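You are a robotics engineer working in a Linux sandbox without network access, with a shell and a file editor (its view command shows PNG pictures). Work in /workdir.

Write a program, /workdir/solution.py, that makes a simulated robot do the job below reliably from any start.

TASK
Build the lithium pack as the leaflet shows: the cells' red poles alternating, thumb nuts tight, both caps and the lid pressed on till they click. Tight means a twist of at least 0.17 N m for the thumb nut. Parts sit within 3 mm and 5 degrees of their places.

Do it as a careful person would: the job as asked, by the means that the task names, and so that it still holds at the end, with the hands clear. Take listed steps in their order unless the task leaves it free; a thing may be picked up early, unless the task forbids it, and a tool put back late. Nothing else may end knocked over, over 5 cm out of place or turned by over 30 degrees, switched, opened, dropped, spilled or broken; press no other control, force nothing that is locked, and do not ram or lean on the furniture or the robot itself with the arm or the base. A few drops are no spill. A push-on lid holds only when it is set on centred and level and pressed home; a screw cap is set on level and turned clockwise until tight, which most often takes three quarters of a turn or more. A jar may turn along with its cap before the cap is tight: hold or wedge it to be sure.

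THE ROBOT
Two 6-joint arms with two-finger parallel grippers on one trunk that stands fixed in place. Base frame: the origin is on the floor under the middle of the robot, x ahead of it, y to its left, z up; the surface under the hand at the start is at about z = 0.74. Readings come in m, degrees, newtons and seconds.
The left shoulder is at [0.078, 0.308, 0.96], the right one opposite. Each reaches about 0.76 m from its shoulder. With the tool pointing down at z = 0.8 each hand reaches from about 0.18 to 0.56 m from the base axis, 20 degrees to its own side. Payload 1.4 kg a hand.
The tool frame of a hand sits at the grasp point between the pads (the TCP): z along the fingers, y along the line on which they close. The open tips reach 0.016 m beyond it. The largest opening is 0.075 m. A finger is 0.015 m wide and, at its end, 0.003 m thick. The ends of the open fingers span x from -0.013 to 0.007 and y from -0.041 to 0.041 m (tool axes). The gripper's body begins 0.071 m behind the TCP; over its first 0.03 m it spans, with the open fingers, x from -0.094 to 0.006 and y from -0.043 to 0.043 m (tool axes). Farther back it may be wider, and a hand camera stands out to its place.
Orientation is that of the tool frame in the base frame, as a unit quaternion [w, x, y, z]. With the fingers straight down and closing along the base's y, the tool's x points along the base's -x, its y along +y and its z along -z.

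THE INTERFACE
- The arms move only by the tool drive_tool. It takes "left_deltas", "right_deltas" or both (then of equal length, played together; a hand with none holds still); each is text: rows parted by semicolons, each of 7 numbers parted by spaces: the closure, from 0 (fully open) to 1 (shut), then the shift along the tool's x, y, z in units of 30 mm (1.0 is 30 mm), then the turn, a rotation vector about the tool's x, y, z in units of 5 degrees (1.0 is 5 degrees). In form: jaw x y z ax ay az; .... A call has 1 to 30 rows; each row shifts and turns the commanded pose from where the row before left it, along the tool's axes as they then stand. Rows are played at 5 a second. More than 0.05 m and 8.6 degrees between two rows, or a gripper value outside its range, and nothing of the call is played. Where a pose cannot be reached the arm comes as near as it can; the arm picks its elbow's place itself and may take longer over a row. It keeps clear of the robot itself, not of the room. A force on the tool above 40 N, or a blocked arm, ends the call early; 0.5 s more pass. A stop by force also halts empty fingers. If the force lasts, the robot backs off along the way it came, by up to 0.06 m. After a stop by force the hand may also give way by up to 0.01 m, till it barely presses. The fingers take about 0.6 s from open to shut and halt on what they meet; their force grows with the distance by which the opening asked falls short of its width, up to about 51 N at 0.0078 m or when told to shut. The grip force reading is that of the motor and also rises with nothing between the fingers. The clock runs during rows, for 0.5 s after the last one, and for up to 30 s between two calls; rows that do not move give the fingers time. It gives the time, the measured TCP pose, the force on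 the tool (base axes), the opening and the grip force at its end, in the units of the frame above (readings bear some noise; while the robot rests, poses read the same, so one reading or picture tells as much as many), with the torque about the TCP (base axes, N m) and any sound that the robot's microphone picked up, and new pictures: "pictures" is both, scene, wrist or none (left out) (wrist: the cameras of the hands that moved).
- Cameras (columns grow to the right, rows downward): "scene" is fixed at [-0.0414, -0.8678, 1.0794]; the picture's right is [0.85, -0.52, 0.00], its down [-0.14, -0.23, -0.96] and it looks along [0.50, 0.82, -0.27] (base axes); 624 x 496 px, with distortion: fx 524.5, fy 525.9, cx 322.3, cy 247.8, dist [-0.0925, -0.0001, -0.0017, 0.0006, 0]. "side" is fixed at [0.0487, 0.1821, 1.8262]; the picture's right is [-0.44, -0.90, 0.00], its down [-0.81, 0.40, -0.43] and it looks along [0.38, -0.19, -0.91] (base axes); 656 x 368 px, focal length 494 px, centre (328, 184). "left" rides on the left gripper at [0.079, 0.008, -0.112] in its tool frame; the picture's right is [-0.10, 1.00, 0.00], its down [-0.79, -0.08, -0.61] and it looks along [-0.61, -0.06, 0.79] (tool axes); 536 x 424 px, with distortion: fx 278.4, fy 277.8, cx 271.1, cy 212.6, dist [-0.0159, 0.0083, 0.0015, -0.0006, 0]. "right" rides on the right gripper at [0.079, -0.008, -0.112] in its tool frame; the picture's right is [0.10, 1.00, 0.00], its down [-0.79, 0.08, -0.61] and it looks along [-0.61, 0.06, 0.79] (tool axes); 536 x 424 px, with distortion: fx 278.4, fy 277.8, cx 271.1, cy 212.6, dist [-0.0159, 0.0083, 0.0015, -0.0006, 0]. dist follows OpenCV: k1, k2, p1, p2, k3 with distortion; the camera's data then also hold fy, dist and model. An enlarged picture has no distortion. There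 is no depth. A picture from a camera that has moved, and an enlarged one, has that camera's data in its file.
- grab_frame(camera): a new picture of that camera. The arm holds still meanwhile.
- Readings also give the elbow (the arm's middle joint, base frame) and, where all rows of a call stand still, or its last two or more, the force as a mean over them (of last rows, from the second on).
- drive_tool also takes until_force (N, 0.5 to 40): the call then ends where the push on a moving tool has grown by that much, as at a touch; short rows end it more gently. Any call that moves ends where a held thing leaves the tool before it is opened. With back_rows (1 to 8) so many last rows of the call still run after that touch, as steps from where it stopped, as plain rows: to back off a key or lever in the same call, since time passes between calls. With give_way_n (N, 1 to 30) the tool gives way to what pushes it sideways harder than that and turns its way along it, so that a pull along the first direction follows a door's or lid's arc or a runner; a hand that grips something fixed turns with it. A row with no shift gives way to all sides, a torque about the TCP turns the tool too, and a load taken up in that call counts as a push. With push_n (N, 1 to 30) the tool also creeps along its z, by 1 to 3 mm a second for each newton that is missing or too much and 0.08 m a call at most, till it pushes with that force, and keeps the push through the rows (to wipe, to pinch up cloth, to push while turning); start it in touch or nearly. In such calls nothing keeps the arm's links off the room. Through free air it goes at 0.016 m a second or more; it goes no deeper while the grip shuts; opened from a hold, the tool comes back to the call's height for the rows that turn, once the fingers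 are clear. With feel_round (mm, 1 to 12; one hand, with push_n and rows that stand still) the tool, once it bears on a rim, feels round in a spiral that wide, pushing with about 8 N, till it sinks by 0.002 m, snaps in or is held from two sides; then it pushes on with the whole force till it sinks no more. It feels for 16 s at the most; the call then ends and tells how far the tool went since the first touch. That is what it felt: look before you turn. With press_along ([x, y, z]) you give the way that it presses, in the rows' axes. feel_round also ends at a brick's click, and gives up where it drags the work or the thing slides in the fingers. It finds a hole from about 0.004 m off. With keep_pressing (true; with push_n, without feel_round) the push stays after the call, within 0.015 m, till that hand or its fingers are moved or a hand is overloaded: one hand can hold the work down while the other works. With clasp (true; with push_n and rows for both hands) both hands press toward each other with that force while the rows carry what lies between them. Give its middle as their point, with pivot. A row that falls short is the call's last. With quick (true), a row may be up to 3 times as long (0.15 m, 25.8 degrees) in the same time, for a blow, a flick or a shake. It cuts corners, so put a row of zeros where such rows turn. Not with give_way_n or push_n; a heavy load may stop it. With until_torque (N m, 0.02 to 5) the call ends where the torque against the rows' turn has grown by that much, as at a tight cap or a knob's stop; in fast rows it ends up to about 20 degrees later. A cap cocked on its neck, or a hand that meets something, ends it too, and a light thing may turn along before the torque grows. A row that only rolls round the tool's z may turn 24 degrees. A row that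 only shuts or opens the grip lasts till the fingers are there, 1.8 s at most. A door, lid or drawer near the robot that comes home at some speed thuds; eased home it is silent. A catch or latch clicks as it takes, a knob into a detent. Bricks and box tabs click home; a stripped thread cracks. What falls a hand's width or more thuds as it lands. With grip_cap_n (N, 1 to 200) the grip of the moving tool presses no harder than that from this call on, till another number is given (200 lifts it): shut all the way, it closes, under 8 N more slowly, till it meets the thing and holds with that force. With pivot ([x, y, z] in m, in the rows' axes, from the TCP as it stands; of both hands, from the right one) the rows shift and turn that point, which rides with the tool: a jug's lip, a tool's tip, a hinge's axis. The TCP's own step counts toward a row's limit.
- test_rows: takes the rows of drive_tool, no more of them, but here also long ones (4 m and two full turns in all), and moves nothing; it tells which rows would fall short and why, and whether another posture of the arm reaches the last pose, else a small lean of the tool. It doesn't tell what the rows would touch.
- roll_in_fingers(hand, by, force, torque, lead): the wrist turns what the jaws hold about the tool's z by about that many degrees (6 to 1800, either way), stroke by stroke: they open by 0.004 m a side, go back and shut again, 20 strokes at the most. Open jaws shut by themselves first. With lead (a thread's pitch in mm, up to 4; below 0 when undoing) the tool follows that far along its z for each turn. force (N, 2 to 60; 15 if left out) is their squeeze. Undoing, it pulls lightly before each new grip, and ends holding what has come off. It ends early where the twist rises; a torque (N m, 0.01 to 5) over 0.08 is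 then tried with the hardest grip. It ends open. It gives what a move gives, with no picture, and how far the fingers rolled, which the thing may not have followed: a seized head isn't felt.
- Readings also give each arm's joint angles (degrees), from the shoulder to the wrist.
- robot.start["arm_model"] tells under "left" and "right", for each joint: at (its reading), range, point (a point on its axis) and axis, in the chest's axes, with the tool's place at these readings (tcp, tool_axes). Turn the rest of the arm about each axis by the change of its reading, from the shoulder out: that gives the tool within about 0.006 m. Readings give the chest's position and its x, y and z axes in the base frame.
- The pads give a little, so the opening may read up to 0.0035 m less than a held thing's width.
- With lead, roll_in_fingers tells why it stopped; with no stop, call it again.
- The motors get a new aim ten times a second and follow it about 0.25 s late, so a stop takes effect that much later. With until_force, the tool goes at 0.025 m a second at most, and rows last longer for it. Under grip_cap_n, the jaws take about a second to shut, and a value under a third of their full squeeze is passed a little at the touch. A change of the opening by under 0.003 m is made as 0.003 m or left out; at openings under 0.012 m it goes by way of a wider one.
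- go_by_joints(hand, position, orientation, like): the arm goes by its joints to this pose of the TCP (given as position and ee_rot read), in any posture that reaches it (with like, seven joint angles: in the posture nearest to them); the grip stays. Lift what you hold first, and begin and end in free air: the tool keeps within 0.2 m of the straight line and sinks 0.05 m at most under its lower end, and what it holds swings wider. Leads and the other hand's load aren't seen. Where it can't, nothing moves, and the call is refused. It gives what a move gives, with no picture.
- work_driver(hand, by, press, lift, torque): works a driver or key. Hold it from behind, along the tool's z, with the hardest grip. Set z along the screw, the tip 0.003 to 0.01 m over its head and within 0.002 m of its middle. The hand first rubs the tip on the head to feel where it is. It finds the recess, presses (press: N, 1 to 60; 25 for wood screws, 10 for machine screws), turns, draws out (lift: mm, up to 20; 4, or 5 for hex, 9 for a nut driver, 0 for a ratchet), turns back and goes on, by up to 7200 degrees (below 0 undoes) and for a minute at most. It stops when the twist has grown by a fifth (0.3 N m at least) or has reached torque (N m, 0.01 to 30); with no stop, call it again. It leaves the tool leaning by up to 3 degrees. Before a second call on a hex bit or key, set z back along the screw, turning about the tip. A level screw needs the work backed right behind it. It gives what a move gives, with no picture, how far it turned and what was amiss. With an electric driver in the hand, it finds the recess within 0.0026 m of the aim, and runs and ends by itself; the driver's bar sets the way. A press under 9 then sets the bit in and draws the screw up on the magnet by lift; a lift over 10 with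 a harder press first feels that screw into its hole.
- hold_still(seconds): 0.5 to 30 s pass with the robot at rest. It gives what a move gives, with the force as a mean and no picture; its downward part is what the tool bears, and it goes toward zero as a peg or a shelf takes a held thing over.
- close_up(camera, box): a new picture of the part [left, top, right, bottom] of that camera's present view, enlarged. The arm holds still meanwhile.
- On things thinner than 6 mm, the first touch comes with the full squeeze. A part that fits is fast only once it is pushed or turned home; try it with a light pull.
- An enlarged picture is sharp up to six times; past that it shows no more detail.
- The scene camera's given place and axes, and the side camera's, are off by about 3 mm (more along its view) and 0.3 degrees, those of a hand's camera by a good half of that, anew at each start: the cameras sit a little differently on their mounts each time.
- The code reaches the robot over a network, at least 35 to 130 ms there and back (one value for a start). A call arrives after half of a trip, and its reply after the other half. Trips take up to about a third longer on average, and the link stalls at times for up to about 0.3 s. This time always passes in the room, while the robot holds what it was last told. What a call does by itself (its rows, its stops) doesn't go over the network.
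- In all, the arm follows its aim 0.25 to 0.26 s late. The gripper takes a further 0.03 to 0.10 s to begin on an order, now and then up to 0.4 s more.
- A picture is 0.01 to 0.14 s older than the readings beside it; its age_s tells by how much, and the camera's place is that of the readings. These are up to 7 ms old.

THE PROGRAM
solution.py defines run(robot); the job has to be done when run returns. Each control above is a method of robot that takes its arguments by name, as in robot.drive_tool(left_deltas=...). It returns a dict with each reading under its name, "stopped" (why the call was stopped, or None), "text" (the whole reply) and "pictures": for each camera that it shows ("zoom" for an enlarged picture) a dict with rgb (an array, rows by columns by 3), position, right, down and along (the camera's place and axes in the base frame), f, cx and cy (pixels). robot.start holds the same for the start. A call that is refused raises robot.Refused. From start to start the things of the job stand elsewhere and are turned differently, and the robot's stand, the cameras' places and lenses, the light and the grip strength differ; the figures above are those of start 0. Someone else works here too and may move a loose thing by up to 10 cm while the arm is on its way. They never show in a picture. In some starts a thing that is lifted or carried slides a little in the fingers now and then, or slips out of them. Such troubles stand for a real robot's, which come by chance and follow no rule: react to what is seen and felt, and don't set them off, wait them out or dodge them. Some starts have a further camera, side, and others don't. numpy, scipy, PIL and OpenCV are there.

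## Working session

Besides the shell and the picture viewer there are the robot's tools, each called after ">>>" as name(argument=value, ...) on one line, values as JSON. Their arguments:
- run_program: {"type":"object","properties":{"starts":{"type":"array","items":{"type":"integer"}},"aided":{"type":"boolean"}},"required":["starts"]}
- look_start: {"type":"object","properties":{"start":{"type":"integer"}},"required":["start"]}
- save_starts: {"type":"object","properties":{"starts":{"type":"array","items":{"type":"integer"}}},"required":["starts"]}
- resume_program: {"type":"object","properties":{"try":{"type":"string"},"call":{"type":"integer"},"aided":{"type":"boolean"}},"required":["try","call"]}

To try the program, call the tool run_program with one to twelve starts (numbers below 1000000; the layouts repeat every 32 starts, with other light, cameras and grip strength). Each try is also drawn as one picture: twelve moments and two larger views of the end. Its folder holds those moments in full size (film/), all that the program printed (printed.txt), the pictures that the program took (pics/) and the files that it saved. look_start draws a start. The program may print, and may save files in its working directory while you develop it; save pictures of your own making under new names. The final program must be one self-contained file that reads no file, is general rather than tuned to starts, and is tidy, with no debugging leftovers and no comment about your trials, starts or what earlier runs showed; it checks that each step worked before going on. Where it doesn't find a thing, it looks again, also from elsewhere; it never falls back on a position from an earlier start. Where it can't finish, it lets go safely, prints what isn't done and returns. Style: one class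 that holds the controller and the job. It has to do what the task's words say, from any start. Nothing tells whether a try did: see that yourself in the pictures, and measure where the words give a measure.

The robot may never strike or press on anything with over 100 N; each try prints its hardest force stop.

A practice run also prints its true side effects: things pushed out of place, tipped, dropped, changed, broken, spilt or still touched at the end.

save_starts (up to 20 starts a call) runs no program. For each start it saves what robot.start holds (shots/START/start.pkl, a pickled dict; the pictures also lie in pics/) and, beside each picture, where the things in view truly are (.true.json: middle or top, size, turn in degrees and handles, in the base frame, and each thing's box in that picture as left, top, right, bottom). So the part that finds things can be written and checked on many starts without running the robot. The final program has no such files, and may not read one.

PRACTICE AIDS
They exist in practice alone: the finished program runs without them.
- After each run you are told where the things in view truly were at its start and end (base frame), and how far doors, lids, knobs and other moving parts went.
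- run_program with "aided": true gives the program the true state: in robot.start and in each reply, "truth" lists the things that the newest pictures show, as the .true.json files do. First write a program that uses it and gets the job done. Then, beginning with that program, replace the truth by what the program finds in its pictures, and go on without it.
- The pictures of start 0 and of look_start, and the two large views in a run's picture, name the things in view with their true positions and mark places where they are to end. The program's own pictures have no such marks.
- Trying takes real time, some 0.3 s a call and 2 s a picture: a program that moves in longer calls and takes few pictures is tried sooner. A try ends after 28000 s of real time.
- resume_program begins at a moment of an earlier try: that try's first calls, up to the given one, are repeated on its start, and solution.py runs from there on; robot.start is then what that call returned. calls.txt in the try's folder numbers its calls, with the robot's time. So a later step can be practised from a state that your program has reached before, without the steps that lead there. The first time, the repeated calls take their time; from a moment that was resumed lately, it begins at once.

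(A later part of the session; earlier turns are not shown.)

>>> run_program(starts=[16,17,18,19,20,21,22,23])

```text
start 16: the program ran to its end; ended at 1508 s after 926 calls; force stops 0; side effects: none; picture: runs/035_start16/film.png
truly, at the start (base frame, m): cell case middle [0.448, -0.11, 0.774], turned -86.0 degrees; lithium cell middle [0.598, -0.026, 0.798], turned 117.0 degrees; lithium cell middle [0.694, 0.192, 0.798], turned -28.0 degrees; lithium cell middle [0.367, 0.063, 0.798], turned -135.0 degrees; lithium cell middle [0.332, 0.298, 0.798], turned 139.0 degrees; air spacer middle [0.552, 0.232, 0.779], turned -111.0 degrees; air spacer middle [0.533, 0.181, 0.779], turned -111.0 degrees; air spacer middle [0.513, 0.13, 0.779], turned -111.0 degrees; bus bar middle [0.334, -0.133, 0.747], turned -146.0 degrees; bus bar middle [0.522, -0.252, 0.747], turned -172.0 degrees; bus bar middle [0.379, -0.421, 0.747], turned -76.0 degrees; thumb nut middle [0.353, -0.604, 0.752], turned 63.0 degrees; thumb nut middle [0.336, -0.034, 0.752], turned -113.0 degrees; thumb nut middle [0.293, -0.315, 0.752], turned 74.0 degrees; thumb nut middle [0.278, -0.362, 0.752], turned -174.0 degrees; thumb nut middle [0.439, -0.554, 0.752], turned -65.0 degrees
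truly, at the end (base frame, m): cell case middle [0.335, -0.108, 0.774], turned -86.0 degrees; lithium cell middle [0.334, -0.083, 0.803], turned 94.0 degrees; lithium cell middle [0.341, -0.184, 0.803], turned 94.0 degrees; lithium cell middle [0.33, -0.033, 0.803], turned -86.0 degrees; lithium cell middle [0.337, -0.134, 0.803], turned -86.0 degrees; air spacer middle [0.339, -0.159, 0.776], turned -86.0 degrees; air spacer middle [0.335, -0.109, 0.776], turned -86.0 degrees; air spacer middle [0.331, -0.058, 0.776], turned -86.0 degrees; bus bar middle [0.364, -0.157, 0.857], turned 95.0 degrees; bus bar middle [0.358, -0.055, 0.857], turned 94.0 degrees; bus bar middle [0.31, -0.11, 0.857], turned -87.0 degrees; thumb nut middle [0.355, -0.032, 0.864], turned -152.0 degrees; thumb nut middle [0.366, -0.181, 0.864], turned -62.0 degrees; thumb nut middle [0.362, -0.131, 0.864], turned -156.0 degrees; thumb nut middle [0.358, -0.082, 0.864], turned -41.0 degrees; thumb nut middle [0.312, -0.135, 0.864], turned 63.0 degrees
Stopped, as a part is missing or out of reach. Not done: black cap at (75, -25), lid at (0, 0)

start 17: the program ran to its end; ended at 1678 s after 1058 calls; force stops 0; side effects: none; picture: runs/035_start17/film.png
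truly, at the start (base frame, m): cell case middle [0.453, -0.071, 0.774], turned -106.0 degrees; lithium cell middle [0.308, 0.137, 0.798], turned 19.0 degrees; lithium cell middle [0.413, 0.424, 0.798], turned 92.0 degrees; lithium cell middle [0.355, 0.217, 0.798], turned -92.0 degrees; lithium cell middle [0.41, 0.332, 0.798], turned 143.0 degrees; air spacer middle [0.533, 0.319, 0.779], turned -91.0 degrees; air spacer middle [0.532, 0.264, 0.779], turned -91.0 degrees; air spacer middle [0.53, 0.209, 0.779], turned -91.0 degrees; bus bar middle [0.396, -0.225, 0.747], turned 158.0 degrees; bus bar middle [0.534, -0.335, 0.747], turned 104.0 degrees; bus bar middle [0.499, -0.591, 0.747], turned 85.0 degrees; thumb nut middle [0.289, 0.04, 0.752], turned 5.0 degrees; thumb nut middle [0.573, -0.003, 0.752], turned -35.0 degrees; thumb nut middle [0.286, -0.385, 0.752], turned 151.0 degrees; thumb nut middle [0.453, -0.492, 0.752], turned 37.0 degrees; thumb nut middle [0.332, -0.172, 0.752], turned 112.0 degrees
truly, at the end (base frame, m): cell case middle [0.339, 0.005, 0.774], turned -99.0 degrees; lithium cell middle [0.335, -0.02, 0.803], turned -99.0 degrees; lithium cell middle [0.328, -0.069, 0.803], turned 81.0 degrees; lithium cell middle [0.35, 0.078, 0.803], turned -99.0 degrees; lithium cell middle [0.343, 0.029, 0.803], turned 81.0 degrees; air spacer middle [0.34, 0.005, 0.776], turned -99.0 degrees; air spacer middle [0.347, 0.054, 0.776], turned -98.0 degrees; air spacer middle [0.331, -0.044, 0.776], turned -99.0 degrees; bus bar middle [0.314, 0.009, 0.857], turned 80.0 degrees; bus bar middle [0.372, 0.05, 0.857], turned 82.0 degrees; bus bar middle [0.357, -0.048, 0.857], turned 83.0 degrees; thumb nut middle [0.375, 0.076, 0.864], turned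 -127.0 degrees; thumb nut middle [0.353, -0.073, 0.864], turned 11.0 degrees; thumb nut middle [0.318, 0.034, 0.864], turned -58.0 degrees; thumb nut middle [0.311, -0.016, 0.864], turned 157.0 degrees; thumb nut middle [0.36, -0.023, 0.864], turned -108.0 degrees

start 18: the program ran to its end; ended at 1668 s after 1744 calls; force stops 0; side effects: none; picture: runs/035_start18/film.png
truly, at the start (base frame, m): cell case middle [0.551, 0.082, 0.774], turned -8.0 degrees; lithium cell middle [0.551, 0.461, 0.798], turned 123.0 degrees; lithium cell middle [0.409, 0.485, 0.798], turned 50.0 degrees; lithium cell middle [0.474, 0.275, 0.798], turned -169.0 degrees; lithium cell middle [0.395, 0.389, 0.798], turned -66.0 degrees; air spacer middle [0.608, 0.322, 0.779], turned -91.0 degrees; air spacer middle [0.607, 0.267, 0.779], turned -91.0 degrees; air spacer middle [0.606, 0.212, 0.779], turned -91.0 degrees; bus bar middle [0.363, 0.008, 0.747], turned -179.0 degrees; bus bar middle [0.564, -0.188, 0.747], turned 35.0 degrees; bus bar middle [0.431, -0.419, 0.747], turned -164.0 degrees; thumb nut middle [0.513, -0.544, 0.752], turned 13.0 degrees; thumb nut middle [0.419, -0.515, 0.752], turned 46.0 degrees; thumb nut middle [0.455, -0.093, 0.752], turned -134.0 degrees; thumb nut middle [0.526, -0.248, 0.752], turned -104.0 degrees; thumb nut middle [0.581, -0.112, 0.752], turned -1.0 degrees
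truly, at the end (base frame, m): cell case middle [0.39, 0.154, 0.774], turned -82.0 degrees; lithium cell middle [0.551, 0.461, 0.798], turned 123.0 degrees; lithium cell middle [0.409, 0.485, 0.798], turned 50.0 degrees; lithium cell middle [0.474, 0.275, 0.798], turned -169.0 degrees; lithium cell middle [0.395, 0.389, 0.798], turned -66.0 degrees; air spacer middle [0.391, 0.153, 0.776], turned -82.0 degrees; air spacer middle [0.517, 0.167, 0.771], turned 9.0 degrees; air spacer middle [0.383, 0.203, 0.776], turned -82.0 degrees; bus bar middle [0.363, 0.008, 0.747], turned -179.0 degrees; bus bar middle [0.564, -0.188, 0.747], turned 35.0 degrees; bus bar middle [0.431, -0.419, 0.747], turned -164.0 degrees; thumb nut middle [0.513, -0.544, 0.752], turned 13.0 degrees; thumb nut middle [0.419, -0.515, 0.752], turned 46.0 degrees; thumb nut middle [0.455, -0.093, 0.752], turned -134.0 degrees; thumb nut middle [0.526, -0.248, 0.752], turned -104.0 degrees; thumb nut middle [0.581, -0.112, 0.752], turned -1.0 degrees
Stopped, as the spacer does not go in. Not done: spacer at (0, 0), spacer at (50, 0), cell at (-75, 0), cell at (25, 0), cell at (-25, 0), cell at (75, 0), bar at (-50, 25), bar at (0, -25), bar at (50, 25), nut at (-75, 25), nut at (-25, 25), nut at (-25, -25), nut at (25, -25), nut at (25, 25), nut at (75, 25), red cap at (-75, -25), black cap at (75, -25), lid at (0, 0)

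start 19: the program ran to its end; ended at 1583 s after 1081 calls; force stops 0; side effects: none; picture: runs/035_start19/film.png
truly, at the start (base frame, m): cell case middle [0.375, -0.011, 0.774], turned -100.0 degrees; lithium cell middle [0.542, 0.066, 0.798], turned 92.0 degrees; lithium cell middle [0.366, 0.27, 0.798], turned -5.0 degrees; lithium cell middle [0.576, 0.374, 0.798], turned -34.0 degrees; lithium cell middle [0.444, 0.437, 0.798], turned 41.0 degrees; air spacer middle [0.51, 0.273, 0.779], turned -85.0 degrees; air spacer middle [0.515, 0.219, 0.779], turned -85.0 degrees; air spacer middle [0.521, 0.164, 0.779], turned -85.0 degrees; bus bar middle [0.521, -0.18, 0.747], turned 82.0 degrees; bus bar middle [0.356, -0.315, 0.747], turned -86.0 degrees; bus bar middle [0.44, -0.385, 0.747], turned -128.0 degrees; thumb nut middle [0.529, -0.088, 0.752], turned 123.0 degrees; thumb nut middle [0.362, -0.39, 0.752], turned -49.0 degrees; thumb nut middle [0.572, -0.169, 0.752], turned 153.0 degrees; thumb nut middle [0.373, -0.224, 0.752], turned 58.0 degrees; thumb nut middle [0.414, -0.176, 0.752], turned 132.0 degrees
truly, at the end (base frame, m): cell case middle [0.38, 0.003, 0.774], turned -92.0 degrees; lithium cell middle [0.377, -0.071, 0.803], turned 89.0 degrees; lithium cell middle [0.383, 0.078, 0.803], turned -92.0 degrees; lithium cell middle [0.381, 0.027, 0.803], turned 88.0 degrees; lithium cell middle [0.379, -0.022, 0.803], turned -92.0 degrees; air spacer middle [0.381, 0.053, 0.776], turned -92.0 degrees; air spacer middle [0.38, 0.003, 0.776], turned -92.0 degrees; air spacer middle [0.378, -0.047, 0.776], turned -92.0 degrees; bus bar middle [0.407, 0.052, 0.857], turned 88.0 degrees; bus bar middle [0.354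, 0.004, 0.857], turned -93.0 degrees; bus bar middle [0.402, -0.048, 0.857], turned -92.0 degrees; thumb nut middle [0.406, 0.027, 0.864], turned -33.0 degrees; thumb nut middle [0.354, -0.021, 0.864], turned 92.0 degrees; thumb nut middle [0.402, -0.073, 0.864], turned 78.0 degrees; thumb nut middle [0.408, 0.077, 0.864], turned 18.0 degrees; thumb nut middle [0.356, 0.029, 0.864], turned -74.0 degrees

start 20: the program ran to its end; ended at 1585 s after 977 calls; force stops 0; side effects: none; picture: runs/035_start20/film.png
truly, at the start (base frame, m): cell case middle [0.438, -0.081, 0.774], turned -100.0 degrees; lithium cell middle [0.368, 0.098, 0.798], turned -157.0 degrees; lithium cell middle [0.583, -0.083, 0.798], turned 74.0 degrees; lithium cell middle [0.574, 0.018, 0.798], turned -173.0 degrees; lithium cell middle [0.374, 0.233, 0.798], turned -31.0 degrees; air spacer middle [0.596, 0.221, 0.779], turned -94.0 degrees; air spacer middle [0.592, 0.167, 0.779], turned -94.0 degrees; air spacer middle [0.588, 0.112, 0.779], turned -94.0 degrees; bus bar middle [0.291, -0.473, 0.747], turned 10.0 degrees; bus bar middle [0.5, -0.643, 0.747], turned 106.0 degrees; bus bar middle [0.625, -0.449, 0.747], turned 123.0 degrees; thumb nut middle [0.54, -0.176, 0.752], turned 10.0 degrees; thumb nut middle [0.304, -0.096, 0.752], turned -130.0 degrees; thumb nut middle [0.641, -0.202, 0.752], turned 44.0 degrees; thumb nut middle [0.354, -0.631, 0.752], turned -20.0 degrees; thumb nut middle [0.364, -0.465, 0.752], turned 1.0 degrees
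truly, at the end (base frame, m): cell case middle [0.338, -0.08, 0.774], turned -85.0 degrees; lithium cell middle [0.34, -0.105, 0.803], turned -85.0 degrees; lithium cell middle [0.336, -0.056, 0.803], turned 95.0 degrees; lithium cell middle [0.344, -0.154, 0.803], turned 95.0 degrees; lithium cell middle [0.331, -0.006, 0.803], turned -85.0 degrees; air spacer middle [0.334, -0.031, 0.776], turned -85.0 degrees; air spacer middle [0.338, -0.08, 0.776], turned -85.0 degrees; air spacer middle [0.341, -0.13, 0.776], turned -85.0 degrees; bus bar middle [0.359, -0.029, 0.857], turned 96.0 degrees; bus bar middle [0.314, -0.083, 0.857], turned 95.0 degrees; bus bar middle [0.368, -0.128, 0.857], turned -86.0 degrees; thumb nut middle [0.315, -0.107, 0.864], turned -55.0 degrees; thumb nut middle [0.365, -0.103, 0.864], turned -3.0 degrees; thumb nut middle [0.369, -0.153, 0.864], turned -69.0 degrees; thumb nut middle [0.356, -0.004, 0.864], turned 121.0 degrees; thumb nut middle [0.311, -0.058, 0.864], turned 130.0 degrees

start 21: the program ran to its end; ended at 1547 s after 1026 calls; force stops 0; side effects: none; picture: runs/035_start21/film.png
truly, at the start (base frame, m): cell case middle [0.515, -0.108, 0.774], turned -92.0 degrees; lithium cell middle [0.405, 0.211, 0.798], turned 89.0 degrees; lithium cell middle [0.399, -0.031, 0.798], turned 61.0 degrees; lithium cell middle [0.451, 0.362, 0.798], turned -98.0 degrees; lithium cell middle [0.402, 0.062, 0.798], turned -85.0 degrees; air spacer middle [0.582, 0.2, 0.779], turned -95.0 degrees; air spacer middle [0.578, 0.145, 0.779], turned -95.0 degrees; air spacer middle [0.574, 0.091, 0.779], turned -95.0 degrees; bus bar middle [0.373, -0.15, 0.747], turned -125.0 degrees; bus bar middle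 [0.576, -0.255, 0.747], turned -172.0 degrees; bus bar middle [0.351, -0.639, 0.747], turned -121.0 degrees; thumb nut middle [0.422, -0.397, 0.752], turned -176.0 degrees; thumb nut middle [0.613, -0.203, 0.752], turned 102.0 degrees; thumb nut middle [0.609, -0.009, 0.752], turned 62.0 degrees; thumb nut middle [0.674, -0.282, 0.752], turned -17.0 degrees; thumb nut middle [0.413, -0.562, 0.752], turned 121.0 degrees
truly, at the end (base frame, m): cell case middle [0.368, -0.095, 0.774], turned -93.0 degrees; lithium cell middle [0.369, -0.07, 0.803], turned 86.0 degrees; lithium cell middle [0.367, -0.119, 0.803], turned -93.0 degrees; lithium cell middle [0.364, -0.169, 0.803], turned 87.0 degrees; lithium cell middle [0.372, -0.02, 0.803], turned -93.0 degrees; air spacer middle [0.371, -0.046, 0.776], turned -93.0 degrees; air spacer middle [0.368, -0.095, 0.776], turned -93.0 degrees; air spacer middle [0.364, -0.145, 0.776], turned -93.0 degrees; bus bar middle [0.389, -0.145, 0.857], turned -93.0 degrees; bus bar middle [0.343, -0.093, 0.857], turned 87.0 degrees; bus bar middle [0.397, -0.046, 0.857], turned -93.0 degrees; thumb nut middle [0.344, -0.069, 0.864], turned -47.0 degrees; thumb nut middle [0.341, -0.119, 0.864], turned 90.0 degrees; thumb nut middle [0.391, -0.122, 0.864], turned 21.0 degrees; thumb nut middle [0.388, -0.171, 0.864], turned 101.0 degrees; thumb nut middle [0.394, -0.072, 0.864], turned -139.0 degrees

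start 22: the program ran to its end; ended at 2252 s after 1444 calls; force stops 0; side effects: pack red cap on the floor; picture: runs/035_start22/film.png
truly, at the start (base frame, m): cell case middle [0.548, 0.042, 0.774], turned -98.0 degrees; lithium cell middle [0.289, 0.345, 0.798], turned -5.0 degrees; lithium cell middle [0.437, 0.224, 0.798], turned 16.0 degrees; lithium cell middle [0.407, 0.45, 0.798], turned -78.0 degrees; lithium cell middle [0.298, 0.123, 0.798], turned -14.0 degrees; air spacer middle [0.557, 0.377, 0.779], turned -74.0 degrees; air spacer middle [0.573, 0.324, 0.779], turned -74.0 degrees; air spacer middle [0.588, 0.272, 0.779], turned -74.0 degrees; bus bar middle [0.322, -0.378, 0.747], turned 148.0 degrees; bus bar middle [0.426, 0.118, 0.747], turned -48.0 degrees; bus bar middle [0.448, -0.371, 0.747], turned -89.0 degrees; thumb nut middle [0.331, -0.186, 0.752], turned -110.0 degrees; thumb nut middle [0.558, -0.127, 0.752], turned -127.0 degrees; thumb nut middle [0.468, -0.128, 0.752], turned 18.0 degrees; thumb nut middle [0.366, -0.255, 0.752], turned -38.0 degrees; thumb nut middle [0.314, -0.254, 0.752], turned 136.0 degrees
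truly, at the end (base frame, m): cell case middle [0.369, 0.039, 0.774], turned -103.0 degrees; lithium cell middle [0.364, 0.014, 0.803], turned -103.0 degrees; lithium cell middle [0.352, -0.034, 0.803], turned 77.0 degrees; lithium cell middle [0.386, 0.111, 0.803], turned -103.0 degrees; lithium cell middle [0.375, 0.063, 0.803], turned 77.0 degrees; air spacer middle [0.381, 0.087, 0.776], turned -103.0 degrees; air spacer middle [0.369, 0.039, 0.776], turned -103.0 degrees; air spacer middle [0.358, -0.01, 0.776], turned -103.0 degrees; bus bar middle [0.344, 0.045, 0.857], turned 77.0 degrees; bus bar middle [0.405, 0.082, 0.857], turned 76.0 degrees; bus bar middle [0.381, -0.015, 0.857], turned -104.0 degrees; thumb nut middle [0.399, 0.058, 0.864], turned -55.0 degrees; thumb nut middle [0.377, -0.04, 0.864], turned 21.0 degrees; thumb nut middle [0.339, 0.02, 0.864], turned 165.0 degrees; thumb nut middle [0.388, 0.009, 0.864], turned -150.0 degrees; thumb nut middle [0.35, 0.069, 0.864], turned 176.0 degrees
Stopped, as a part is missing or out of reach. Not done: red cap at (-75, -25), black cap at (75, -25), lid at (0, 0)

start 23: the program ran to its end; ended at 1586 s after 966 calls; force stops 0; side effects: none; picture: runs/035_start23/film.png
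truly, at the start (base frame, m): cell case middle [0.463, 0.072, 0.774], turned -88.0 degrees; lithium cell middle [0.348, 0.001, 0.798], turned 136.0 degrees; lithium cell middle [0.411, 0.238, 0.798], turned 56.0 degrees; lithium cell middle [0.603, 0.169, 0.798], turned -118.0 degrees; lithium cell middle [0.334, 0.412, 0.798], turned -73.0 degrees; air spacer middle [0.576, 0.38, 0.779], turned -101.0 degrees; air spacer middle [0.566, 0.326, 0.779], turned -101.0 degrees; air spacer middle [0.556, 0.272, 0.779], turned -101.0 degrees; bus bar middle [0.6, -0.084, 0.747], turned -149.0 degrees; bus bar middle [0.468, -0.184, 0.747], turned 174.0 degrees; bus bar middle [0.412, -0.364, 0.747], turned -103.0 degrees; thumb nut middle [0.582, 0.074, 0.752], turned 145.0 degrees; thumb nut middle [0.39, -0.072, 0.752], turned 42.0 degrees; thumb nut middle [0.375, -0.206, 0.752], turned 55.0 degrees; thumb nut middle [0.315, -0.413, 0.752], turned -153.0 degrees; thumb nut middle [0.296, -0.35, 0.752], turned 31.0 degrees
truly, at the end (base frame, m): cell case middle [0.328, -0.002, 0.774], turned -88.0 degrees; lithium cell middle [0.327, 0.023, 0.803], turned 92.0 degrees; lithium cell middle [0.33, -0.078, 0.803], turned 92.0 degrees; lithium cell middle [0.328, -0.028, 0.803], turned -88.0 degrees; lithium cell middle [0.326, 0.072, 0.803], turned -88.0 degrees; air spacer middle [0.328, -0.002, 0.776], turned -88.0 degrees; air spacer middle [0.33, -0.053, 0.776], turned -88.0 degrees; air spacer middle [0.326, 0.047, 0.776], turned -88.0 degrees; bus bar middle [0.354, -0.051, 0.857], turned -89.0 degrees; bus bar middle [0.351, 0.047, 0.857], turned 91.0 degrees; bus bar middle [0.302, -0.004, 0.857], turned -88.0 degrees; thumb nut middle [0.355, -0.076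, 0.864], turned -149.0 degrees; thumb nut middle [0.35, 0.073, 0.864], turned -82.0 degrees; thumb nut middle [0.302, 0.022, 0.864], turned -175.0 degrees; thumb nut middle [0.304, -0.028, 0.864], turned -12.0 degrees; thumb nut middle [0.352, 0.023, 0.864], turned 177.0 degrees
```

```bash
cd /workdir; python3 ev.py 035_start{16,17,18,19,20,21,22,23} | cut -c1-190 | head -220
```

```text
== 035_start16
319 [take l cell 5 t52] slide [3.4, 3.0, 4.6, -6.0, -1.4, -1.2]
577 [insert r nut 16 t0] nut [-0.3 1.2 7.7] tilt 0.7 RIM
584 [insert r nut 16 t0] nut [-0.3 1.2 7.5] tilt 0.3 RIM
850 [insert r red cap 19 t0] red cap [-1.9 1.7 11. ] tilt 0.6 RIM
== 035_start17
128 [take l spacer 7 t10] slide [1.7, 0.0, 2.5, -0.0, -0.1, -0.0]
653 [insert r nut 18 t0] nut [-2.3 0.9 6.5] tilt 0.9 RIM
739 [insert r nut 15 t0] nut [-1.4 -0.1 7.3] tilt 1.0 RIM
843 [insert r nut 16 t0] nut [-2.1 0.5 7.1] tilt 0.8 RIM
1028 [insert r lid 6 t20] lid [-2.7 0.3 9.9] tilt 0.4 RIM
== 035_start18
45 [take l case 0 t0] the case is not where it should be
173 [fasten l spacer at (0, 0) tNone] INSPECT spacer at (0, 0) [2. 6.9 0.6] True False +
189 [fasten l spacer at (0, 0) tNone] INSPECT spacer at (0, 0) [8.2 1.8 0.2] False False
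218 [insert l spacer 8 t20] spacer [ 0.1 0.8 63.6] tilt 0.2 RIM
232 [insert l spacer 8 t20] spacer [ 0.8 1.5 63.2] tilt 0.4 RIM
239 [insert l spacer 8 t20] spacer [ 1.3 1.1 63. ] tilt 0.3 RIM
249 [insert l spacer 8 t20] spacer [ 2.3 4.6 63.7] tilt 1.0 RIM
261 [insert l spacer 8 t20] spacer [ 0.3 1.7 63.3] tilt 0.9 RIM
269 [insert l spacer 8 t20] spacer [ 2.6 0.1 62.9] tilt 0.2 RIM
277 [insert l spacer 8 t20] spacer [ 1.4 6. 63.3] tilt 0.8 RIM
290 [insert l spacer 8 t20] spacer [ 0.7 -0.8 63.1] tilt 0.5 RIM
297 [insert l spacer 8 t20] spacer [ 5.6 6.5 63.5] tilt 1.3 RIM
307 [insert l spacer 8 t20] spacer [-0.5 4.4 63.3] tilt 0.9 RIM
310 [insert l spacer 8 t20] the spacer does not go in
340 [insert l spacer 8 t0] spacer [ 1.1 -0.5 62.4] tilt 0.3 RIM
346 [insert l spacer 8 t0] spacer [ 0.3 0.8 62. ] tilt 0.2 RIM
353 [insert l spacer 8 t0] spacer [-0.1 -0.5 62.1] tilt 0.3 RIM
361 [insert l spacer 8 t0] spacer [ 1.7 1.2 62.2] tilt 0.2 RIM
369 [insert l spacer 8 t0] spacer [ 0.4 2.1 62.7] tilt 0.5 RIM
378 [insert l spacer 8 t0] spacer [ 3.6 -0.7 62.3] tilt 0.5 RIM
386 [insert l spacer 8 t0] spacer [-0.8 2.7 62.1] tilt 0.4 RIM
393 [insert l spacer 8 t0] spacer [ 0.5 -0.2 62.4] tilt 0.6 RIM
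400 [insert l spacer 8 t0] spacer [ 2.5 1.6 62.5] tilt 0.4 RIM
406 [insert l spacer 8 t0] spacer [-1.4 1.8 62.1] tilt 0.2 RIM
409 [insert l spacer 8 t0] the spacer does not go in
436 [insert l spacer 8 t0] slide [-0.4, -0.0, 4.2, -0.5, -0.7, 0.2]
442 [insert l spacer 8 t0] spacer [ 0.3 1.6 63.2] tilt 0.3 RIM
459 [insert l spacer 8 t0] spacer [ 1.6 0.5 62.6] tilt 0.5 RIM
467 [insert l spacer 8 t0] spacer [ 1.6 -0.1 63.2] tilt 0.6 RIM
475 [insert l spacer 8 t0] spacer [ 1.3 2.7 62.8] tilt 0.7 RIM
482 [insert l spacer 8 t0] spacer [ 0.5 -0.2 63. ] tilt 0.4 RIM
493 [insert l spacer 8 t0] spacer [ 3.1 -0.4 63. ] tilt 0.7 RIM
501 [insert l spacer 8 t0] spacer [-0. 3.2 62.9] tilt 0.4 RIM
507 [insert l spacer 8 t0] spacer [-0.1 -0.9 62.6] tilt 0.4 RIM
517 [insert l spacer 8 t0] spacer [ 3.2 1.6 63.9] tilt 0.6 RIM
527 [insert l spacer 8 t0] spacer [-0.9 1.9 63.9] tilt 0.6 RIM
530 [insert l spacer 8 t0] the spacer does not go in
562 [insert l spacer 8 t20] spacer [ 0.5 0.2 68.4] tilt 0.6 RIM
574 [insert l spacer 8 t20] spacer [ 0.3 0.8 67.3] tilt 0.6 RIM
587 [insert l spacer 8 t20] spacer [ 0.3 -1.6 67.3] tilt 0.5 RIM
595 [insert l spacer 8 t20] spacer [ 0.8 0.5 67. ] tilt 0.3 RIM
612 [insert l spacer 8 t20] spacer [-0.8 0.2 67.5] tilt 0.5 RIM
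629 [insert l spacer 8 t20] spacer [ 1.3 -1.5 67.5] tilt 0.7 RIM
649 [insert l spacer 8 t20] spacer [-0.9 2.3 67.5] tilt 0.2 RIM
670 [insert l spacer 8 t20] spacer [-1.1 -1.5 67.7] tilt 0.3 RIM
685 [insert l spacer 8 t20] spacer [ 2.3 1.2 67.6] tilt 0.3 RIM
711 [insert l spacer 8 t20] spacer [-4.8 0.6 67.9] tilt 0.4 RIM
714 [insert l spacer 8 t20] the spacer does not go in
737 [take l spacer 8 t20] slide [1.3, 0.0, 2.3, -0.1, -0.4, 0.0]
742 [insert l spacer 8 t20] spacer [ 1.8 3.1 62. ] tilt 0.7 RIM
761 [insert l spacer 8 t20] spacer [ 2.5 3.4 62.1] tilt 0.7 RIM
776 [insert l spacer 8 t20] spacer [ 1.1 1.2 62. ] tilt 0.8 RIM
784 [insert l spacer 8 t20] spacer [ 2. 3.1 62.1] tilt 0.8 RIM
791 [insert l spacer 8 t20] spacer [ 0. 1.7 61.9] tilt 0.7 RIM
799 [insert l spacer 8 t20] spacer [ 4.1 1.5 62.1] tilt 0.7 RIM
810 [insert l spacer 8 t20] spacer [ 0.5 3.2 61.9] tilt 0.7 RIM
822 [insert l spacer 8 t20] spacer [ 1.1 1.5 62.3] tilt 0.7 RIM
829 [insert l spacer 8 t20] spacer [ 5.2 3.3 62. ] tilt 0.8 RIM
837 [insert l spacer 8 t20] spacer [-2.1 3.2 62.3] tilt 0.3 RIM
840 [insert l spacer 8 t20] the spacer does not go in
868 [insert l spacer 8 t0] spacer [ 0.1 0.3 63. ] tilt 0.2 RIM
876 [insert l spacer 8 t0] spacer [ 1.3 1. 63.1] tilt 0.7 RIM
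884 [insert l spacer 8 t0] spacer [ 1. -0.8 62.9] tilt 0.3 RIM
891 [insert l spacer 8 t0] spacer [ 1.1 0.3 62.6] tilt 0.2 RIM
899 [insert l spacer 8 t0] spacer [-1.2 -1. 62.3] tilt 0.2 RIM
907 [insert l spacer 8 t0] spacer [ 2.3 -0.2 63.1] tilt 0.7 RIM
920 [insert l spacer 8 t0] spacer [ 0.3 2.4 62.9] tilt 0.8 RIM
928 [insert l spacer 8 t0] spacer [-0.3 -1. 62.5] tilt 0.4 RIM
936 [insert l spacer 8 t0] spacer [ 3. 1.9 62.6] tilt 0.4 RIM
944 [insert l spacer 8 t0] spacer [-2.7 1.6 62.6] tilt 0.2 RIM
947 [insert l spacer 8 t0] the spacer does not go in
977 [insert l spacer 8 t0] spacer [ 0.6 1.3 62.1] tilt 0.2 RIM
991 [insert l spacer 8 t0] spacer [ 1.3 1.4 62.1] tilt 0.7 RIM
999 [insert l spacer 8 t0] spacer [ 0.7 0.6 62.1] tilt 0.4 RIM
1011 [insert l spacer 8 t0] spacer [ 1.4 1.2 62. ] tilt 0.4 RIM
1019 [insert l spacer 8 t0] spacer [-0.4 1.5 62.3] tilt 0.5 RIM
1026 [insert l spacer 8 t0] spacer [ 2.9 -0.2 62.2] tilt 0.5 RIM
1038 [insert l spacer 8 t0] spacer [ 0.3 3.7 63. ] tilt 0.8 RIM
1046 [insert l spacer 8 t0] spacer [ 0.6 1. 62.1] tilt 0.6 RIM
1057 [insert l spacer 8 t0] spacer [ 3. 1.6 61.8] tilt 0.6 RIM
1070 [insert l spacer 8 t0] spacer [-1.3 2. 61.8] tilt 0.7 RIM
1073 [insert l spacer 8 t0] the spacer does not go in
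1110 [insert l spacer 8 t20] spacer [ 2. 2.7 61.9] tilt 0.7 RIM
1125 [insert l spacer 8 t20] spacer [ 1. 1.2 61.7] tilt 0.7 RIM
1139 [insert l spacer 8 t20] spacer [ 0.3 -0.3 61.8] tilt 0.5 RIM
1147 [insert l spacer 8 t20] spacer [ 1.7 3.3 62.2] tilt 0.7 RIM
1155 [insert l spacer 8 t20] spacer [ 0.1 2.8 62.1] tilt 0.8 RIM
1173 [insert l spacer 8 t20] spacer [ 2.7 1.5 61.9] tilt 0.6 RIM
1181 [insert l spacer 8 t20] spacer [ 0.3 3.2 62.1] tilt 0.8 RIM
1196 [insert l spacer 8 t20] spacer [ 0.3 1. 62.2] tilt 0.8 RIM
1204 [insert l spacer 8 t20] spacer [ 4.4 3.2 62.2] tilt 0.6 RIM
1211 [insert l spacer 8 t20] spacer [-1.2 3.1 62. ] tilt 0.7 RIM
1214 [insert l spacer 8 t20] the spacer does not go in
1245 [insert l spacer 8 t0] spacer [ 0.9 1.4 62. ] tilt 0.3 RIM
1252 [insert l spacer 8 t0] spacer [ 1.1 1.7 62.2] tilt 0.2 RIM
1262 [insert l spacer 8 t0] spacer [ 1.4 0.2 62.1] tilt 0.8 RIM
1270 [insert l spacer 8 t0] spacer [ 0.5 1.4 62.2] tilt 0.5 RIM
1276 [insert l spacer 8 t0] spacer [-0.3 1.1 61.7] tilt 0.3 RIM
1284 [insert l spacer 8 t0] spacer [ 3.3 -1.1 62.2] tilt 0.4 RIM
1292 [insert l spacer 8 t0] spacer [-0.2 2.6 62.1] tilt 0.0 RIM
1300 [insert l spacer 8 t0] spacer [ 0.3 0.4 62.3] tilt 0.8 RIM
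1310 [insert l spacer 8 t0] spacer [ 3. 2. 62.2] tilt 0.5 RIM
1324 [insert l spacer 8 t0] spacer [-1.4 1.3 62.1] tilt 0.5 RIM
1327 [insert l spacer 8 t0] the spacer does not go in
1372 [insert l spacer 8 t0] spacer [ 1.6 2.1 62.1] tilt 0.8 RIM
1380 [insert l spacer 8 t0] spacer [ 0.6 0.1 62.1] tilt 0.5 RIM
1388 [insert l spacer 8 t0] spacer [ 0.9 -0.7 62.3] tilt 0.3 RIM
1396 [insert l spacer 8 t0] spacer [ 1.4 2. 62.2] tilt 0.7 RIM
1402 [insert l spacer 8 t0] spacer [-0.8 0.7 61.7] tilt 0.1 RIM
1409 [insert l spacer 8 t0] spacer [ 2.3 0.3 61.9] tilt 0.3 RIM
1417 [insert l spacer 8 t0] spacer [-0.2 3.8 62.5] tilt 0.4 RIM
1424 [insert l spacer 8 t0] spacer [-0.7 -0.3 62.1] tilt 0.4 RIM
1444 [insert l spacer 8 t0] spacer [ 3.2 1.2 62.1] tilt 0.2 RIM
1452 [insert l spacer 8 t0] spacer [-2. 1.1 62. ] tilt 0.4 RIM
1455 [insert l spacer 8 t0] the spacer does not go in
1485 [insert l spacer 8 t20] spacer [ 1.8 2.4 64.2] tilt 0.6 RIM
1499 [insert l spacer 8 t20] spacer [ 1.3 1.9 63.5] tilt 0.7 RIM
1513 [insert l spacer 8 t20] spacer [ 1.1 0.1 63. ] tilt 0.8 RIM
1520 [insert l spacer 8 t20] spacer [ 1.6 2.7 63.2] tilt 0.0 RIM
1530 [insert l spacer 8 t20] spacer [ 0.3 2.6 63. ] tilt 0.8 RIM
1537 [insert l spacer 8 t20] spacer [ 3.3 1.8 62.8] tilt 0.3 RIM
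1548 [insert l spacer 8 t20] spacer [-0.5 2.8 62.9] tilt 0.4 RIM
1555 [insert l spacer 8 t20] spacer [ 1.3 0. 62.9] tilt 0.8 RIM
1569 [insert l spacer 8 t20] spacer [ 3.4 2.6 62.7] tilt 0.6 RIM
1583 [insert l spacer 8 t20] spacer [-1.1 2.6 62.6] tilt 0.4 RIM
1586 [insert l spacer 8 t20] the spacer does not go in
1622 [insert l spacer 8 t20] spacer [ 1.3 2.5 62.5] tilt 0.9 RIM
1631 [insert l spacer 8 t20] spacer [ 1.3 1.7 61.8] tilt 0.5 RIM
1639 [insert l spacer 8 t20] spacer [ 1.3 0.9 62.2] tilt 0.6 RIM
1651 [insert l spacer 8 t20] spacer [ 1.2 2.6 62.4] tilt 0.6 RIM
1658 [insert l spacer 8 t20] spacer [-0.1 1.5 62. ] tilt 0.5 RIM
1675 [insert l spacer 8 t20] spacer [ 2.2 0.6 62.5] tilt 0.5 RIM
1683 [insert l spacer 8 t20] spacer [ 1.8 6. 62.5] tilt 1.2 RIM
1699 [insert l spacer 8 t20] spacer [ 0.6 0.1 62.3] tilt 0.7 RIM
1715 [insert l spacer 8 t20] spacer [ 2.9 1.4 62.6] tilt 0.6 RIM
1731 [insert l spacer 8 t20] spacer [-0.9 2.9 62.2] tilt 0.4 RIM
1734 [insert l spacer 8 t20] the spacer does not go in
== 035_start19
65 [take l spacer 7 t10] slide [-0.1, 0.2, -2.3, -0.1, -0.5, 0.3]
216 [take l cell 4 t30] slide [2.5, 0.0, 1.7, 0.0, 0.0, 0.1]
347 [insert r bar 11 t10] bar [-1.7 2.6 9.4] tilt 0.7 RIM
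400 [insert l nut 13 t0] nut [1.2 1.7 7.9] tilt 1.0 RIM
993 [take r black cap 20 t0] slide [-0.4, -0.0, -2.5, 0.0, -0.0, 0.0]
1061 [insert r lid 6 t20] lid [-1.9 3.6 9.7] tilt 1.3 RIM
== 035_start20
79 [take l spacer 9 t20] slide [2.6, 0.0, 1.9, -0.0, -0.2, 0.1]
91 [insert l spacer 9 t20] spacer [ 1.9 5.4 62.2] tilt 1.5 RIM
99 [insert l spacer 9 t20] spacer [ 1.1 2.4 63.1] tilt 1.0 RIM
116 [insert l spacer 9 t20] spacer [ 1.3 -0.3 62.3] tilt 0.8 RIM
124 [insert l spacer 9 t20] spacer [ 2. 2.9 63.6] tilt 0.9 RIM
241 [take r cell 3 t0] slide [-0.4, 0.1, 2.3, 0.0, 0.1, -0.0]
499 [insert r nut 18 t0] nut [-1.1 1.6 7.1] tilt 0.8 RIM
== 035_start21
46 [take l cell 5 t10] slide [0.1, -0.1, 2.6, -0.0, 0.0, -0.1]
477 [take r nut 15 t0] things have moved round the nut
573 [insert r nut 13 t0] nut [ 0.4 -1.1 6.9] tilt 0.2 RIM
== 035_start22
395 [insert l nut 13 t0] nut [0.1 2.6 7.6] tilt 0.5 RIM
403 [insert l nut 13 t0] nut [-1. 1.5 7.6] tilt 0.4 RIM
419 [insert l nut 13 t0] nut [1. 0.7 7.5] tilt 0.6 RIM
431 [insert l nut 13 t0] nut [0.2 3.2 7.4] tilt 0.6 RIM
503 [take r nut 14 t0] things have moved round the nut
534 [insert l nut 14 t0] nut [0.1 2.3 7.7] tilt 1.2 RIM
657 [insert l nut 16 t0] nut [0.4 0.3 7.8] tilt 0.7 RIM
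676 [insert l nut 16 t0] nut [0.9 0.9 7.3] tilt 0.6 RIM
698 [insert l nut 16 t0] nut [1.4 0.9 7.6] tilt 0.5 RIM
706 [insert l nut 16 t0] nut [0.5 3.1 7.3] tilt 0.6 RIM
1079 [insert l red cap 19 t0] red cap [ 1.2 2.1 12.2] tilt 0.8 RIM
1099 [insert l red cap 19 t0] red cap [-0.3 2.4 12.8] tilt 0.6 RIM
1112 [insert l red cap 19 t0] red cap [-0.5 -0.4 12.6] tilt 1.0 RIM
1133 [insert l red cap 19 t0] red cap [ 0.6 1.2 13.1] tilt 0.4 RIM
1151 [insert l red cap 19 t0] red cap [-3.2 -1. 13.1] tilt 0.7 RIM
1176 [insert l red cap 19 t0] the left hand does not line up on the red cap
1178 [set_down l red cap 19 t0] None ['heard: pop']
1220 [fasten l red cap at (-75, -25) tNone] INSPECT red cap at (-75, -25) [ 7.9 -1.6 0.8] False False
1223 [take l red cap 19 t10] things have moved round the red cap
1230 [take l red cap 19 t10] the red cap is not where it should be
1234 [take l red cap 19 t0] the red cap is not where it should be
1238 [take l red cap 19 t10] the red cap is not where it should be
1278 [take l red cap 19 t10] slide [-2.5, -0.3, 2.8, 0.0, -0.2, -0.0]
1292 [fasten l red cap at (-75, -25) tNone] None ['heard: thud'] +
1295 [fasten l red cap at (-75, -25) tNone] the red cap is not where it should be
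1295 [fasten l red cap at (-75, -25) tNone] INSPECT red cap at (-75, -25) [ 7.4 -4.5 0. ] False False
1299 [take l red cap 19 t10] the red cap is not where it should be
1303 [take l red cap 19 t0] the red cap is not where it should be
1311 [take l red cap 19 t-20] the red cap is not where it should be
== 035_start23
784 [insert r nut 18 t0] nut [-1.4 1.6 6.9] tilt 0.4 RIM
883 [insert r black cap 20 t0] black cap [-2.1 0.9 9.4] tilt 0.6 RIM
```

```bash
cd /workdir && ls && ls runs | tail -20 && wc -l src/*.py
```

```text
__pycache__
chaos.py
dev.py
dev_solution.py
devrun.py
e1.py
e10.py
e11.py
e12.py
e13.py
e14.py
e15.py
e16.py
e17.py
e2.py
e3.py
e4.py
ed.py
ev.py
kin.py
lab
lg.sh
make.sh
mont.py
off.py
pack.py
pack_v1.py
pics
runs
shots
sl.sh
solution.py
src
src_v1
src_v2
src_v3
src_v4
st.py
start0
t1.py
t10.py
t11.py
t12.py
t13.py
t14.py
t2.py
t20.py
t21.py
t22.py
t23.py
t3.py
t30.py
t31.py
t32.py
t33.py
t34.py
t35.py
t36.py
t37.py
t38.py
t39.py
t4.py
t40.py
t41.py
t42.py
t43.py
t44.py
t45.py
t46.py
t47.py
t48.py
t49.py
t5.py
t50.py
t51.py
t52.py
t53.py
t54.py
t55.py
t56.py
t57.py
t6.py
t7.py
t8.py
t9.py
tmp
top.py
030_start11
031_start11
032_start32
032_start33
032_start34
032_start35
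032_start36
032_start37
032_start38
032_start39
033_start11
034_start11
035_start16
035_start17
035_start18
035_start19
035_start20
035_start21
035_start22
035_start23
   136 src/10_head.py
    42 src/20_colour.py
   180 src/30_shapes.py
    95 src/35_job.py
   122 src/40_picture.py
   493 src/60_class.py
   179 src/70_motion.py
   226 src/75_plan.py
   398 src/80_job.py
     3 src/90_run.py
  1874 total
```

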